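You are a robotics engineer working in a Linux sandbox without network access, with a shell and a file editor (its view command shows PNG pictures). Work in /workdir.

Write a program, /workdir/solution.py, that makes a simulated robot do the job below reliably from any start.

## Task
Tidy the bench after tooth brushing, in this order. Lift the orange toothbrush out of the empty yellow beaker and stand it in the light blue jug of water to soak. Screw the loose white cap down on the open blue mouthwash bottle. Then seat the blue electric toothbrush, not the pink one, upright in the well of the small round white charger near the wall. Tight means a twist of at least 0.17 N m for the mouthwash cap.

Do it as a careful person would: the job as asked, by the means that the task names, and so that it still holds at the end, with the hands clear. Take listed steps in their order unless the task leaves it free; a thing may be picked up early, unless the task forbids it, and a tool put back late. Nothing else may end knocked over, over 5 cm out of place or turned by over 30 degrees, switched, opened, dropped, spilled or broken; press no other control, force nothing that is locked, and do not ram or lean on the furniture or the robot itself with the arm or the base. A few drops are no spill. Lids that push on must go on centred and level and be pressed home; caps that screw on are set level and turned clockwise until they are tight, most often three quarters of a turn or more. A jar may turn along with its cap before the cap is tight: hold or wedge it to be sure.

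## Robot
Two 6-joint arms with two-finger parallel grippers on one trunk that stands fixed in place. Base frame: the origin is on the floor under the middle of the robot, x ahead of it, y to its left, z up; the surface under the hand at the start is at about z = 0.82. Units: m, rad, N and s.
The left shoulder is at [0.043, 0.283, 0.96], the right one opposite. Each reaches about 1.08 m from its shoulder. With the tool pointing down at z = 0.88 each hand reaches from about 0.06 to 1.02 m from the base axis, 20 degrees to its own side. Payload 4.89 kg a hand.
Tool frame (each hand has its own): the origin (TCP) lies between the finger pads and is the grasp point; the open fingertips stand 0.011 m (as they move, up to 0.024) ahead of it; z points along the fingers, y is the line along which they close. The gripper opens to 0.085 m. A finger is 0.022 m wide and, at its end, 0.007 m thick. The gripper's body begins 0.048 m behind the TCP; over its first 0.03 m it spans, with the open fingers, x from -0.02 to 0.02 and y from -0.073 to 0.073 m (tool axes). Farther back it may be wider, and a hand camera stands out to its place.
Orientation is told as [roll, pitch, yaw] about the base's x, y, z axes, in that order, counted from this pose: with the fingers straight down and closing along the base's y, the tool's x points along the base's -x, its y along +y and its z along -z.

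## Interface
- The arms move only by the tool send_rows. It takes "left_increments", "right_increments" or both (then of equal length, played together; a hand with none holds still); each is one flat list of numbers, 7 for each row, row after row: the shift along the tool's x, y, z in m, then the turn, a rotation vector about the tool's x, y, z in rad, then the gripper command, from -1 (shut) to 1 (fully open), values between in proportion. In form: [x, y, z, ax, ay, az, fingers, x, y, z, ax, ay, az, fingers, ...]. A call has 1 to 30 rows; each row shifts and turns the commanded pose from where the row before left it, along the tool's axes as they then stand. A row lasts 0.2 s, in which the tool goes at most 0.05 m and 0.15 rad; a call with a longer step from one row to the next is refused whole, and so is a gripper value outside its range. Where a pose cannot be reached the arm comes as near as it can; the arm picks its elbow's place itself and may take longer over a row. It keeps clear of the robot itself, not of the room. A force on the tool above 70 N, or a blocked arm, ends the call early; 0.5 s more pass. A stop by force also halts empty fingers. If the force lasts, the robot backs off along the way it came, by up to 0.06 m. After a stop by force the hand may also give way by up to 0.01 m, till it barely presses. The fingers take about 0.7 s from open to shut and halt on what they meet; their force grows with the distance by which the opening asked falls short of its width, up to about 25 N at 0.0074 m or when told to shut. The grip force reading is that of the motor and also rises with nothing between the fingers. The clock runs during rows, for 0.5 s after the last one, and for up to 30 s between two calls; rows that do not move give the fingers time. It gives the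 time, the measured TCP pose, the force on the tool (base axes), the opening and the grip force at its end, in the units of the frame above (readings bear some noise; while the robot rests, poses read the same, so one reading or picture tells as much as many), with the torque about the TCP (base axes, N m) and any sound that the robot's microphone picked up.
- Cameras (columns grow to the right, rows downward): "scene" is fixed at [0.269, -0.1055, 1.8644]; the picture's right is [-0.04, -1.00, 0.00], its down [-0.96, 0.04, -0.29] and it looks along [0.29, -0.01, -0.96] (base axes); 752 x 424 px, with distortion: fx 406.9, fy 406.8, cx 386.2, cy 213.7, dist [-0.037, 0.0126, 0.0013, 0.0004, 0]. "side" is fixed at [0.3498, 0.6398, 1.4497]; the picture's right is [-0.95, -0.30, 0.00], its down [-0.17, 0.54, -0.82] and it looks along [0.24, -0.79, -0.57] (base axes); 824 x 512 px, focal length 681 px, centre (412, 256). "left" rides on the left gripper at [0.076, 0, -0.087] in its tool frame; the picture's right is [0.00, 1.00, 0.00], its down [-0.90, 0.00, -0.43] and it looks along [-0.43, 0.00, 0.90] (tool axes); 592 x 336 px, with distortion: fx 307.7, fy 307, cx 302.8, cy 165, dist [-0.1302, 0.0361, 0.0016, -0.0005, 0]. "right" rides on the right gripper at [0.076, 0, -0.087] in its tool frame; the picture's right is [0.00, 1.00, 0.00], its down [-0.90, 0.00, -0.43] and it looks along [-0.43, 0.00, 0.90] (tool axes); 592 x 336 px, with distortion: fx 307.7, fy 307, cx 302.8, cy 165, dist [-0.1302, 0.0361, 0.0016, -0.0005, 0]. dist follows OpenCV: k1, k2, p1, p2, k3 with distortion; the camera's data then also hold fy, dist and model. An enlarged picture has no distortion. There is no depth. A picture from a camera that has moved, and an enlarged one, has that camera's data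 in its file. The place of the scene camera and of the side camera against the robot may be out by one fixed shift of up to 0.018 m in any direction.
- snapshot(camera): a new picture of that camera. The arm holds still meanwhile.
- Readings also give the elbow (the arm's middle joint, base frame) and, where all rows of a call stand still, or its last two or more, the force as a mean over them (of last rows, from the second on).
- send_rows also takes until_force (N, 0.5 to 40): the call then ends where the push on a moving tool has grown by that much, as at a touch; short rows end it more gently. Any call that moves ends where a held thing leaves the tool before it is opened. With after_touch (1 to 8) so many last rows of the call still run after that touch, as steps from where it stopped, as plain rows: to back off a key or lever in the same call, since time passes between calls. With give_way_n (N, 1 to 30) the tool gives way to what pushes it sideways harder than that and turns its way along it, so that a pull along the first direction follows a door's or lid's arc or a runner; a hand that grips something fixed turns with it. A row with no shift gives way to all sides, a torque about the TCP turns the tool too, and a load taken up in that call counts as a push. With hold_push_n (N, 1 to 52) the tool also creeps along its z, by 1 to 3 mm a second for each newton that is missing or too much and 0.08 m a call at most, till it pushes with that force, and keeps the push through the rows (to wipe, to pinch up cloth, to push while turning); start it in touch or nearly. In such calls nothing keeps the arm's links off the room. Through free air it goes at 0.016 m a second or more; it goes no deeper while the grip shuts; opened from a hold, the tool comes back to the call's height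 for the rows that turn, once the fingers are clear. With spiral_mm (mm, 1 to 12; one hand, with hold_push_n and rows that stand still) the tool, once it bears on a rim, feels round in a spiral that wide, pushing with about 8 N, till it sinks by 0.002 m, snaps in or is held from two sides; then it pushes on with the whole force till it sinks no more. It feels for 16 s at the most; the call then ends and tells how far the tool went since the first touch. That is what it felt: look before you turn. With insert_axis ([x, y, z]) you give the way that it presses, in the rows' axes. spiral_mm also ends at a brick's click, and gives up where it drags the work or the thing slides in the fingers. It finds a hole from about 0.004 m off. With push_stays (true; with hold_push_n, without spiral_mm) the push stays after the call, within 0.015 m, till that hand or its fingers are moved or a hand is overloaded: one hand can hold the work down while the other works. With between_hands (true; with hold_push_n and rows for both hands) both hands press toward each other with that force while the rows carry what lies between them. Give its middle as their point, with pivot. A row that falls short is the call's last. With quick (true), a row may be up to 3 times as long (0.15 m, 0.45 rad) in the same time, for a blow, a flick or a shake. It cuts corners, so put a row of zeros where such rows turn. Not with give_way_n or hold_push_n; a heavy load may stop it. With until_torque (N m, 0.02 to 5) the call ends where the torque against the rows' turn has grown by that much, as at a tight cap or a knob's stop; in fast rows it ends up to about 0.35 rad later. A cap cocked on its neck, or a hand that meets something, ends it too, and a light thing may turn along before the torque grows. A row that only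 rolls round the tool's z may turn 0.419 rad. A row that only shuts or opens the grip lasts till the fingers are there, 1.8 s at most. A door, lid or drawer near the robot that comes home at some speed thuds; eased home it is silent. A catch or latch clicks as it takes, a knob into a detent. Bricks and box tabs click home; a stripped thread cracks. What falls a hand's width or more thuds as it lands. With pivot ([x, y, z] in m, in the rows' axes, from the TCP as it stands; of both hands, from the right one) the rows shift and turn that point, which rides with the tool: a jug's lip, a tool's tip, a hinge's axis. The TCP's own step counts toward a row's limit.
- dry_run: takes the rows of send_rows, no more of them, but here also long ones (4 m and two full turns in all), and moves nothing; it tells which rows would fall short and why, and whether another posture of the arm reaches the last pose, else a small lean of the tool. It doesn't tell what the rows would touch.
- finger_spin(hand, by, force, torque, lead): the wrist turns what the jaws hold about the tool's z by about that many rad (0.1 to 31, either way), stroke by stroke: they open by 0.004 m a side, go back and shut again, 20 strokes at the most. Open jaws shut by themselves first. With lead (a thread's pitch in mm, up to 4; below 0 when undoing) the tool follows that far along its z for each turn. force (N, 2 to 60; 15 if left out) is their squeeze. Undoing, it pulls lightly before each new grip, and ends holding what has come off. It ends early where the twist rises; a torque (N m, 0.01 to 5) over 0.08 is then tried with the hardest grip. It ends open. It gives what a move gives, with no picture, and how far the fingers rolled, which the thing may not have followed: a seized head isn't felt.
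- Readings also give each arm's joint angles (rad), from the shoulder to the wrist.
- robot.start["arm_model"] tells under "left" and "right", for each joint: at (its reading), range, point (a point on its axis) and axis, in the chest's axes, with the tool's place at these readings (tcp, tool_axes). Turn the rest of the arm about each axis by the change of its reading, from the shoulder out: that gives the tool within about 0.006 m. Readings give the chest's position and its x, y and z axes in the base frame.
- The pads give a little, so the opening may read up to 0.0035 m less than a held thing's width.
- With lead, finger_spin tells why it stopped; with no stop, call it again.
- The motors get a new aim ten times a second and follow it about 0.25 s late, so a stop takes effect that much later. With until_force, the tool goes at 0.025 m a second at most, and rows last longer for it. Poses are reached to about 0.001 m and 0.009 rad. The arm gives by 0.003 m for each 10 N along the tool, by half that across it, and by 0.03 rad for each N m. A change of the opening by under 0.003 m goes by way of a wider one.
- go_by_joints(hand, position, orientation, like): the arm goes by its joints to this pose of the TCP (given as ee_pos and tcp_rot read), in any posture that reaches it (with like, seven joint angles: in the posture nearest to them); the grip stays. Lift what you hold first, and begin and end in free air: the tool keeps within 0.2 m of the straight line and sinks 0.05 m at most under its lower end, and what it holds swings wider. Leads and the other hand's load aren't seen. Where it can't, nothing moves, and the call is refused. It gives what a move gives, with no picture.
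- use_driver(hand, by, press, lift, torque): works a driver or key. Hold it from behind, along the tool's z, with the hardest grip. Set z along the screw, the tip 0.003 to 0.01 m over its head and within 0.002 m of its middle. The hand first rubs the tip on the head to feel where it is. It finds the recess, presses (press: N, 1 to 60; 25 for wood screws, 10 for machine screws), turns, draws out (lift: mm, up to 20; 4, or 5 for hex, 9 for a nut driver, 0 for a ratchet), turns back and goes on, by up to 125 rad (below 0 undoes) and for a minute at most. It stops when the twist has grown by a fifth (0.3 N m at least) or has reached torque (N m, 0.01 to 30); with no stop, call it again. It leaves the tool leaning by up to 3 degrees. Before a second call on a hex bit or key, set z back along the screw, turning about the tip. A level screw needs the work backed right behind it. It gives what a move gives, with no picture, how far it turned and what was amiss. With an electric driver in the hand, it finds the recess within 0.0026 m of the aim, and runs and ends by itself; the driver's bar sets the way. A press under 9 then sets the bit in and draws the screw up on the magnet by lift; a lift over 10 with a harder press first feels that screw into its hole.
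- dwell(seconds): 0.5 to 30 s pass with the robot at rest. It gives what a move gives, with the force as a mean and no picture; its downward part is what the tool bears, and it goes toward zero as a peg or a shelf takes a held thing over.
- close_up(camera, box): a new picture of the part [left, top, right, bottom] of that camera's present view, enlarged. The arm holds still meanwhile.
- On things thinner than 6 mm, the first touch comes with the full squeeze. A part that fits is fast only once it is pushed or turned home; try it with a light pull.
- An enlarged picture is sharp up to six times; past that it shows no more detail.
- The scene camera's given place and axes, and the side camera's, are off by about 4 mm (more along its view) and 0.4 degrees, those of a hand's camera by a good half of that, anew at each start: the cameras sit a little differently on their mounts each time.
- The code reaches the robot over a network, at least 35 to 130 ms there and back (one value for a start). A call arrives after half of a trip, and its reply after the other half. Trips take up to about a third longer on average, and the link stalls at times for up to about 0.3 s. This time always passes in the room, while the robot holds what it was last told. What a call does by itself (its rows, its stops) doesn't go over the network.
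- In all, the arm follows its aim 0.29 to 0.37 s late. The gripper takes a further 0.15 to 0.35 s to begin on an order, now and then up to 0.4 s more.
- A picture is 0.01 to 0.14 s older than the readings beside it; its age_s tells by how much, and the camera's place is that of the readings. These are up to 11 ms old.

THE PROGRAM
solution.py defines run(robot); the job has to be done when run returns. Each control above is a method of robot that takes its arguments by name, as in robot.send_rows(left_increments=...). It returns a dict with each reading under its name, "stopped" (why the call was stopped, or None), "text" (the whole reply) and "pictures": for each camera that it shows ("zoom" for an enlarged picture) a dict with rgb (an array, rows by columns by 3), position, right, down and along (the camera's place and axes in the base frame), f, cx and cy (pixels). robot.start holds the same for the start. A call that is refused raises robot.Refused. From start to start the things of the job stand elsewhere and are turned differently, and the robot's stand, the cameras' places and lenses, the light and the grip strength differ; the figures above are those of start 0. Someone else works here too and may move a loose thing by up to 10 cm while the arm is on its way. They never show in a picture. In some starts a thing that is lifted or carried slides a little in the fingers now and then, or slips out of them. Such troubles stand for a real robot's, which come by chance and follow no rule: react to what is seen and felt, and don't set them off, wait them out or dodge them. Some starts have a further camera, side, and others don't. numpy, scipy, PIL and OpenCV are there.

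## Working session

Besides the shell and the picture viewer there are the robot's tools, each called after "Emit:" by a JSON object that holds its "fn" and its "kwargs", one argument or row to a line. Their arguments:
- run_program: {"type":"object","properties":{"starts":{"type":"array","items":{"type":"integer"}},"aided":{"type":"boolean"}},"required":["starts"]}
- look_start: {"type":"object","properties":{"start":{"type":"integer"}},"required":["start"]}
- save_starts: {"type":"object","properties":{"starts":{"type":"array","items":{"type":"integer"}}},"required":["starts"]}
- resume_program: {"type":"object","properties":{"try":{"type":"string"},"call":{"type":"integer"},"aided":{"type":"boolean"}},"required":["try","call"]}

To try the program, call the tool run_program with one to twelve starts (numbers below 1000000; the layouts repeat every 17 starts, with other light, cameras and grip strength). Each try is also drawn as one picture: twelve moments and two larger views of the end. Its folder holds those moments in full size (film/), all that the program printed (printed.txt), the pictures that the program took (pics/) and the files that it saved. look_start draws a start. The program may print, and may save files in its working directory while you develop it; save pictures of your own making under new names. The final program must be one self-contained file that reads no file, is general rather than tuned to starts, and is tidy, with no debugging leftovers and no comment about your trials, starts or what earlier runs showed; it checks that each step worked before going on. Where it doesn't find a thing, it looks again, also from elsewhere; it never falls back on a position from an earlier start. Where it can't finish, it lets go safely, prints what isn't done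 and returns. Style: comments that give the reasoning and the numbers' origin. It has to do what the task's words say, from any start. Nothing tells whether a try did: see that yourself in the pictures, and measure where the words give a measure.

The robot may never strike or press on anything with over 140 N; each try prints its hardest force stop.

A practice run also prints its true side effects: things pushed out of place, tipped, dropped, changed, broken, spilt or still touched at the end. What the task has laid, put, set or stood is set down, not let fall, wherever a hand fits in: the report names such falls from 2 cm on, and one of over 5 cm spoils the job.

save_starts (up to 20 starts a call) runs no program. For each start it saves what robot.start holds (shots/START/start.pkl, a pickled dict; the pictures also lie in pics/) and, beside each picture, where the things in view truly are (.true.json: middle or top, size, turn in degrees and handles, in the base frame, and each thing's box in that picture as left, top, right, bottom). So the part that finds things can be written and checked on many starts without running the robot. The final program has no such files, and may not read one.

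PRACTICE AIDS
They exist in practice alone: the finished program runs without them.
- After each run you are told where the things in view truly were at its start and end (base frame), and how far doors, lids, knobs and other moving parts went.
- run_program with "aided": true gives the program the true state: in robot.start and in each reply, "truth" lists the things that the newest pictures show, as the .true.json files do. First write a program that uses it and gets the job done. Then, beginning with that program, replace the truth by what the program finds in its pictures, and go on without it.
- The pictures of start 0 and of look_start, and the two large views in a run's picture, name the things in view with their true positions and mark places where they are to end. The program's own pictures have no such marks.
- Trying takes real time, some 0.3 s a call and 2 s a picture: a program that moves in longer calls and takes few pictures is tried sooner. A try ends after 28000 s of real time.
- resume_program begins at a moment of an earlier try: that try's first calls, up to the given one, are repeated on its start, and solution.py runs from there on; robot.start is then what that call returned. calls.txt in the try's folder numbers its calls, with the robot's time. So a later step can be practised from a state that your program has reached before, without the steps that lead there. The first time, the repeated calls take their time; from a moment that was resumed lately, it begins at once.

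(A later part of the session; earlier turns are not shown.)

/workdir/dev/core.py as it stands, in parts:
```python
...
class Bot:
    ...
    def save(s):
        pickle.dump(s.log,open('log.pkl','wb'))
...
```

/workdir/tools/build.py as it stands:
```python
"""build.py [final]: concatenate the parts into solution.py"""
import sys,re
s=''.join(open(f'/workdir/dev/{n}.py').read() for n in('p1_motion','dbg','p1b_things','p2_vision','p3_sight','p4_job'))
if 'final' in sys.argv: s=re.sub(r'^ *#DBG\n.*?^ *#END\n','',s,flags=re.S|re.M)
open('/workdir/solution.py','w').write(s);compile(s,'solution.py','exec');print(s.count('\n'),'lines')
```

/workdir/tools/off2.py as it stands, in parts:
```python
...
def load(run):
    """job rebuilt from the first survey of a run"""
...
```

View /workdir/out/m.png

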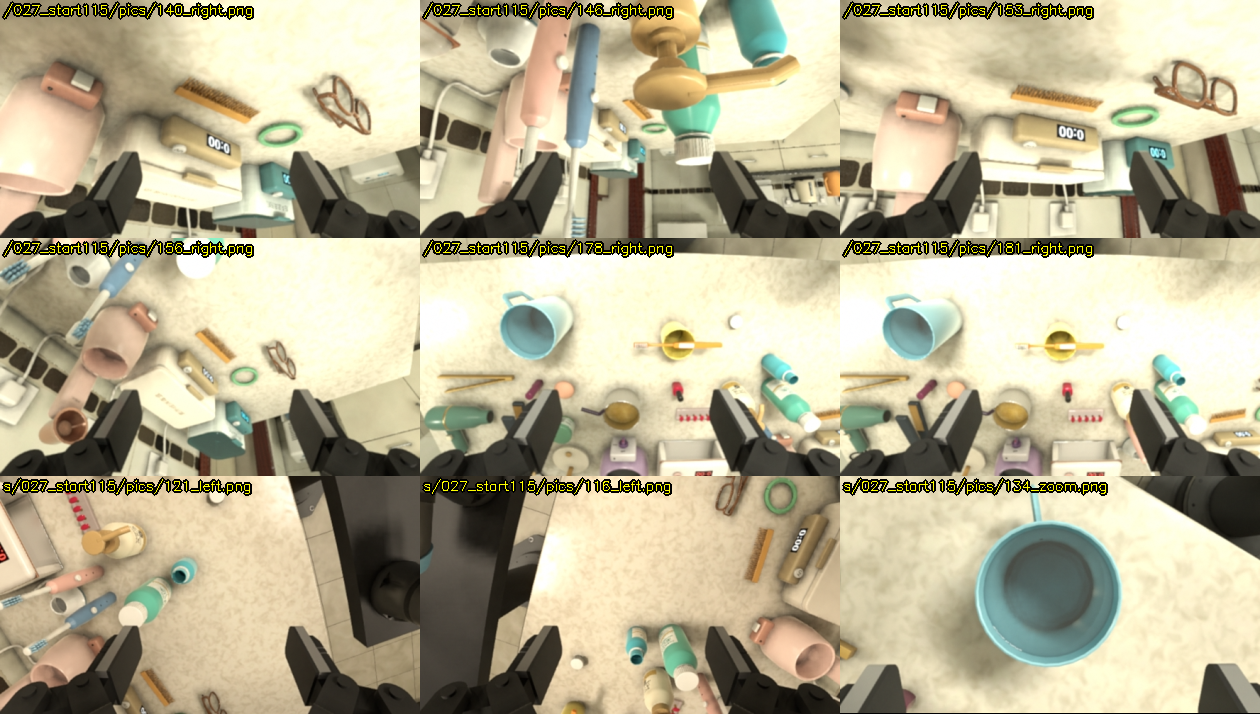

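```bash
cd /workdir; cat > tools/col.py <<'E'
import sys,glob,json,numpy as np,cv2
def proj(c,P):
    R=np.array([c['right'],c['down'],c['along']]); p=(np.atleast_2d(P)-c['position'])@R.T; u=p[:,:2]/p[:,2:]; r2=(u**2).sum(1,keepdims=True)
    if c.get('dist'): u=u*(1+c['dist'][0]*r2+c['dist'][1]*r2**2)
    return u*c['f']+[c['cx']-.5,c['cy']-.5],p[:,2],r2[:,0]
def pics(d):
    f=glob.glob(d+'/pics/*.png'); return sorted(f,key=lambda f:int(f.split('/')[-1].split('_')[0]))
if __name__=='__main__':
  d=sys.argv[1]; dx,dy=map(float,sys.argv[2:4])
  for f in pics(d)[:int(sys.argv[4])]:
    c=json.load(open(f[:-4]+'.json')); im=cv2.imread(f)[...,::-1]
    px,z,r2=proj(c,np.array([[.45,-.005,.918],[.715,.46,.825]])+[dx,dy,0]); out=f.split('/')[-1].ljust(14)+' p50 %s clip%.2f'%(np.median(im.reshape(-1,3),0).astype(int),(im.max(2)>=253).mean())
    for n,p,r in zip(('brush','comb'),px,r2):
        if r<1.3 and 5<p[0]<587 and 5<p[1]<331:
            t=cv2.getRectSubPix(np.ascontiguousarray(im),(7,7),tuple(p)).reshape(-1,3).astype(float); t=t[np.argsort(t[:,2]/t[:,0])[:8]].mean(0)
            h=cv2.cvtColor(np.float32([[t]]),cv2.COLOR_RGB2HSV)[0,0]; out+=f' | {n} {t.astype(int)} h{h[0]:.0f} s{h[1]:.2f}'
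    print(out)
E
python3 tools/col.py runs/027_start115 0 0 32
```

```text
000_scene.png  p50 [173 164 134] clip0.01 | brush [236 165  82] h32 s0.65 | comb [129  93  47] h34 s0.64
000_left.png   p50 [200 181 147] clip0.00 | brush [255 172  77] h32 s0.70 | comb [63 49 33] h33 s0.47
000_right.png  p50 [231 215 180] clip0.37
000_side.png   p50 [170 153 123] clip0.00 | brush [36 31 23] h36 s0.35
009_right.png  p50 [204 195 162] clip0.23
012_right.png  p50 [240 226 190] clip0.46 | brush [252 217  89] h47 s0.64
016_right.png  p50 [237 225 188] clip0.43 | brush [253 209  87] h44 s0.66
019_right.png  p50 [244 233 196] clip0.47 | brush [253 216  92] h46 s0.64
022_right.png  p50 [237 227 190] clip0.44 | brush [254 210  88] h44 s0.65 | comb [190 139  69] h34 s0.63
026_right.png  p50 [245 235 197] clip0.47 | brush [253 220  93] h48 s0.63 | comb [196 143  73] h34 s0.63
029_right.png  p50 [236 224 189] clip0.42 | brush [254 217  94] h46 s0.63 | comb [190 139  71] h35 s0.63
034_right.png  p50 [208 195 161] clip0.22 | comb [204 151  78] h35 s0.62
037_right.png  p50 [222 208 172] clip0.29
040_right.png  p50 [212 200 165] clip0.20
044_right.png  p50 [203 192 159] clip0.14
047_right.png  p50 [220 210 174] clip0.25
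050_right.png  p50 [212 204 169] clip0.20
053_right.png  p50 [202 196 161] clip0.17
057_right.png  p50 [180 170 138] clip0.09
062_right.png  p50 [198 185 155] clip0.26
068_left.png   p50 [200 180 146] clip0.01 | comb [194 136  65] h33 s0.66
072_left.png   p50 [200 180 146] clip0.00 | brush [254 166  67] h32 s0.74 | comb [188 131  62] h33 s0.67
075_left.png   p50 [199 179 145] clip0.00 | brush [254 158  56] h31 s0.78 | comb [154 105  49] h32 s0.68
078_left.png   p50 [195 175 142] clip0.00 | brush [254 158  54] h31 s0.79 | comb [59 48 33] h35 s0.44
082_left.png   p50 [184 164 133] clip0.00 | brush [248 150  51] h30 s0.79 | comb [92 86 73] h39 s0.20
085_left.png   p50 [197 179 146] clip0.01 | brush [254 159  52] h32 s0.80 | comb [140  96  47] h31 s0.67
088_left.png   p50 [180 163 133] clip0.00 | brush [248 147  48] h30 s0.81 | comb [119  81  38] h32 s0.68
093_left.png   p50 [167 149 119] clip0.00 | comb [111  75  35] h32 s0.68
096_left.png   p50 [174 156 125] clip0.01 | comb [120  82  40] h32 s0.67
100_left.png   p50 [185 165 133] clip0.04 | comb [155 109  56] h32 s0.64
103_left.png   p50 [179 160 129] clip0.02 | comb [169 119  62] h32 s0.63
106_left.png   p50 [176 158 127] clip0.02 | comb [191 137  74] h32 s0.61
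```

Emit:
{"fn": "save_starts", "kwargs": {
  "starts": [300,301,302,303,304,305,306,307,308,309,310,311,312,313,314,315,316,317,318,115]
}}

```text
shots/300: start.pkl, pics/000_scene.true.json, pics/000_right.true.json, pics/000_left.true.json, pics/000_side.true.json
shots/301: start.pkl, pics/000_scene.true.json, pics/000_right.true.json, pics/000_left.true.json, pics/000_side.true.json
shots/302: start.pkl, pics/000_scene.true.json, pics/000_right.true.json, pics/000_left.true.json, pics/000_side.true.json
shots/303: start.pkl, pics/000_scene.true.json, pics/000_right.true.json, pics/000_left.true.json, pics/000_side.true.json
shots/304: start.pkl, pics/000_scene.true.json, pics/000_right.true.json, pics/000_left.true.json, pics/000_side.true.json
shots/305: start.pkl, pics/000_scene.true.json, pics/000_right.true.json, pics/000_left.true.json, pics/000_side.true.json
shots/306: start.pkl, pics/000_scene.true.json, pics/000_right.true.json, pics/000_left.true.json, pics/000_side.true.json
shots/307: start.pkl, pics/000_scene.true.json, pics/000_right.true.json, pics/000_left.true.json, pics/000_side.true.json
shots/308: start.pkl, pics/000_scene.true.json, pics/000_right.true.json, pics/000_left.true.json, pics/000_side.true.json
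shots/309: start.pkl, pics/000_scene.true.json, pics/000_right.true.json, pics/000_left.true.json, pics/000_side.true.json
shots/310: start.pkl, pics/000_scene.true.json, pics/000_right.true.json, pics/000_left.true.json, pics/000_side.true.json
shots/311: start.pkl, pics/000_scene.true.json, pics/000_right.true.json, pics/000_left.true.json, pics/000_side.true.json
shots/312: start.pkl, pics/000_scene.true.json, pics/000_right.true.json, pics/000_left.true.json, pics/000_side.true.json
shots/313: start.pkl, pics/000_scene.true.json, pics/000_right.true.json, pics/000_left.true.json, pics/000_side.true.json
shots/314: start.pkl, pics/000_scene.true.json, pics/000_right.true.json, pics/000_left.true.json, pics/000_side.true.json
shots/315: start.pkl, pics/000_scene.true.json, pics/000_right.true.json, pics/000_left.true.json, pics/000_side.true.json
shots/316: start.pkl, pics/000_scene.true.json, pics/000_right.true.json, pics/000_left.true.json, pics/000_side.true.json
shots/317: start.pkl, pics/000_scene.true.json, pics/000_right.true.json, pics/000_left.true.json, pics/000_side.true.json
shots/318: start.pkl, pics/000_scene.true.json, pics/000_right.true.json, pics/000_left.true.json, pics/000_side.true.json
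shots/115: start.pkl, pics/000_scene.true.json, pics/000_right.true.json, pics/000_left.true.json, pics/000_side.true.json
```

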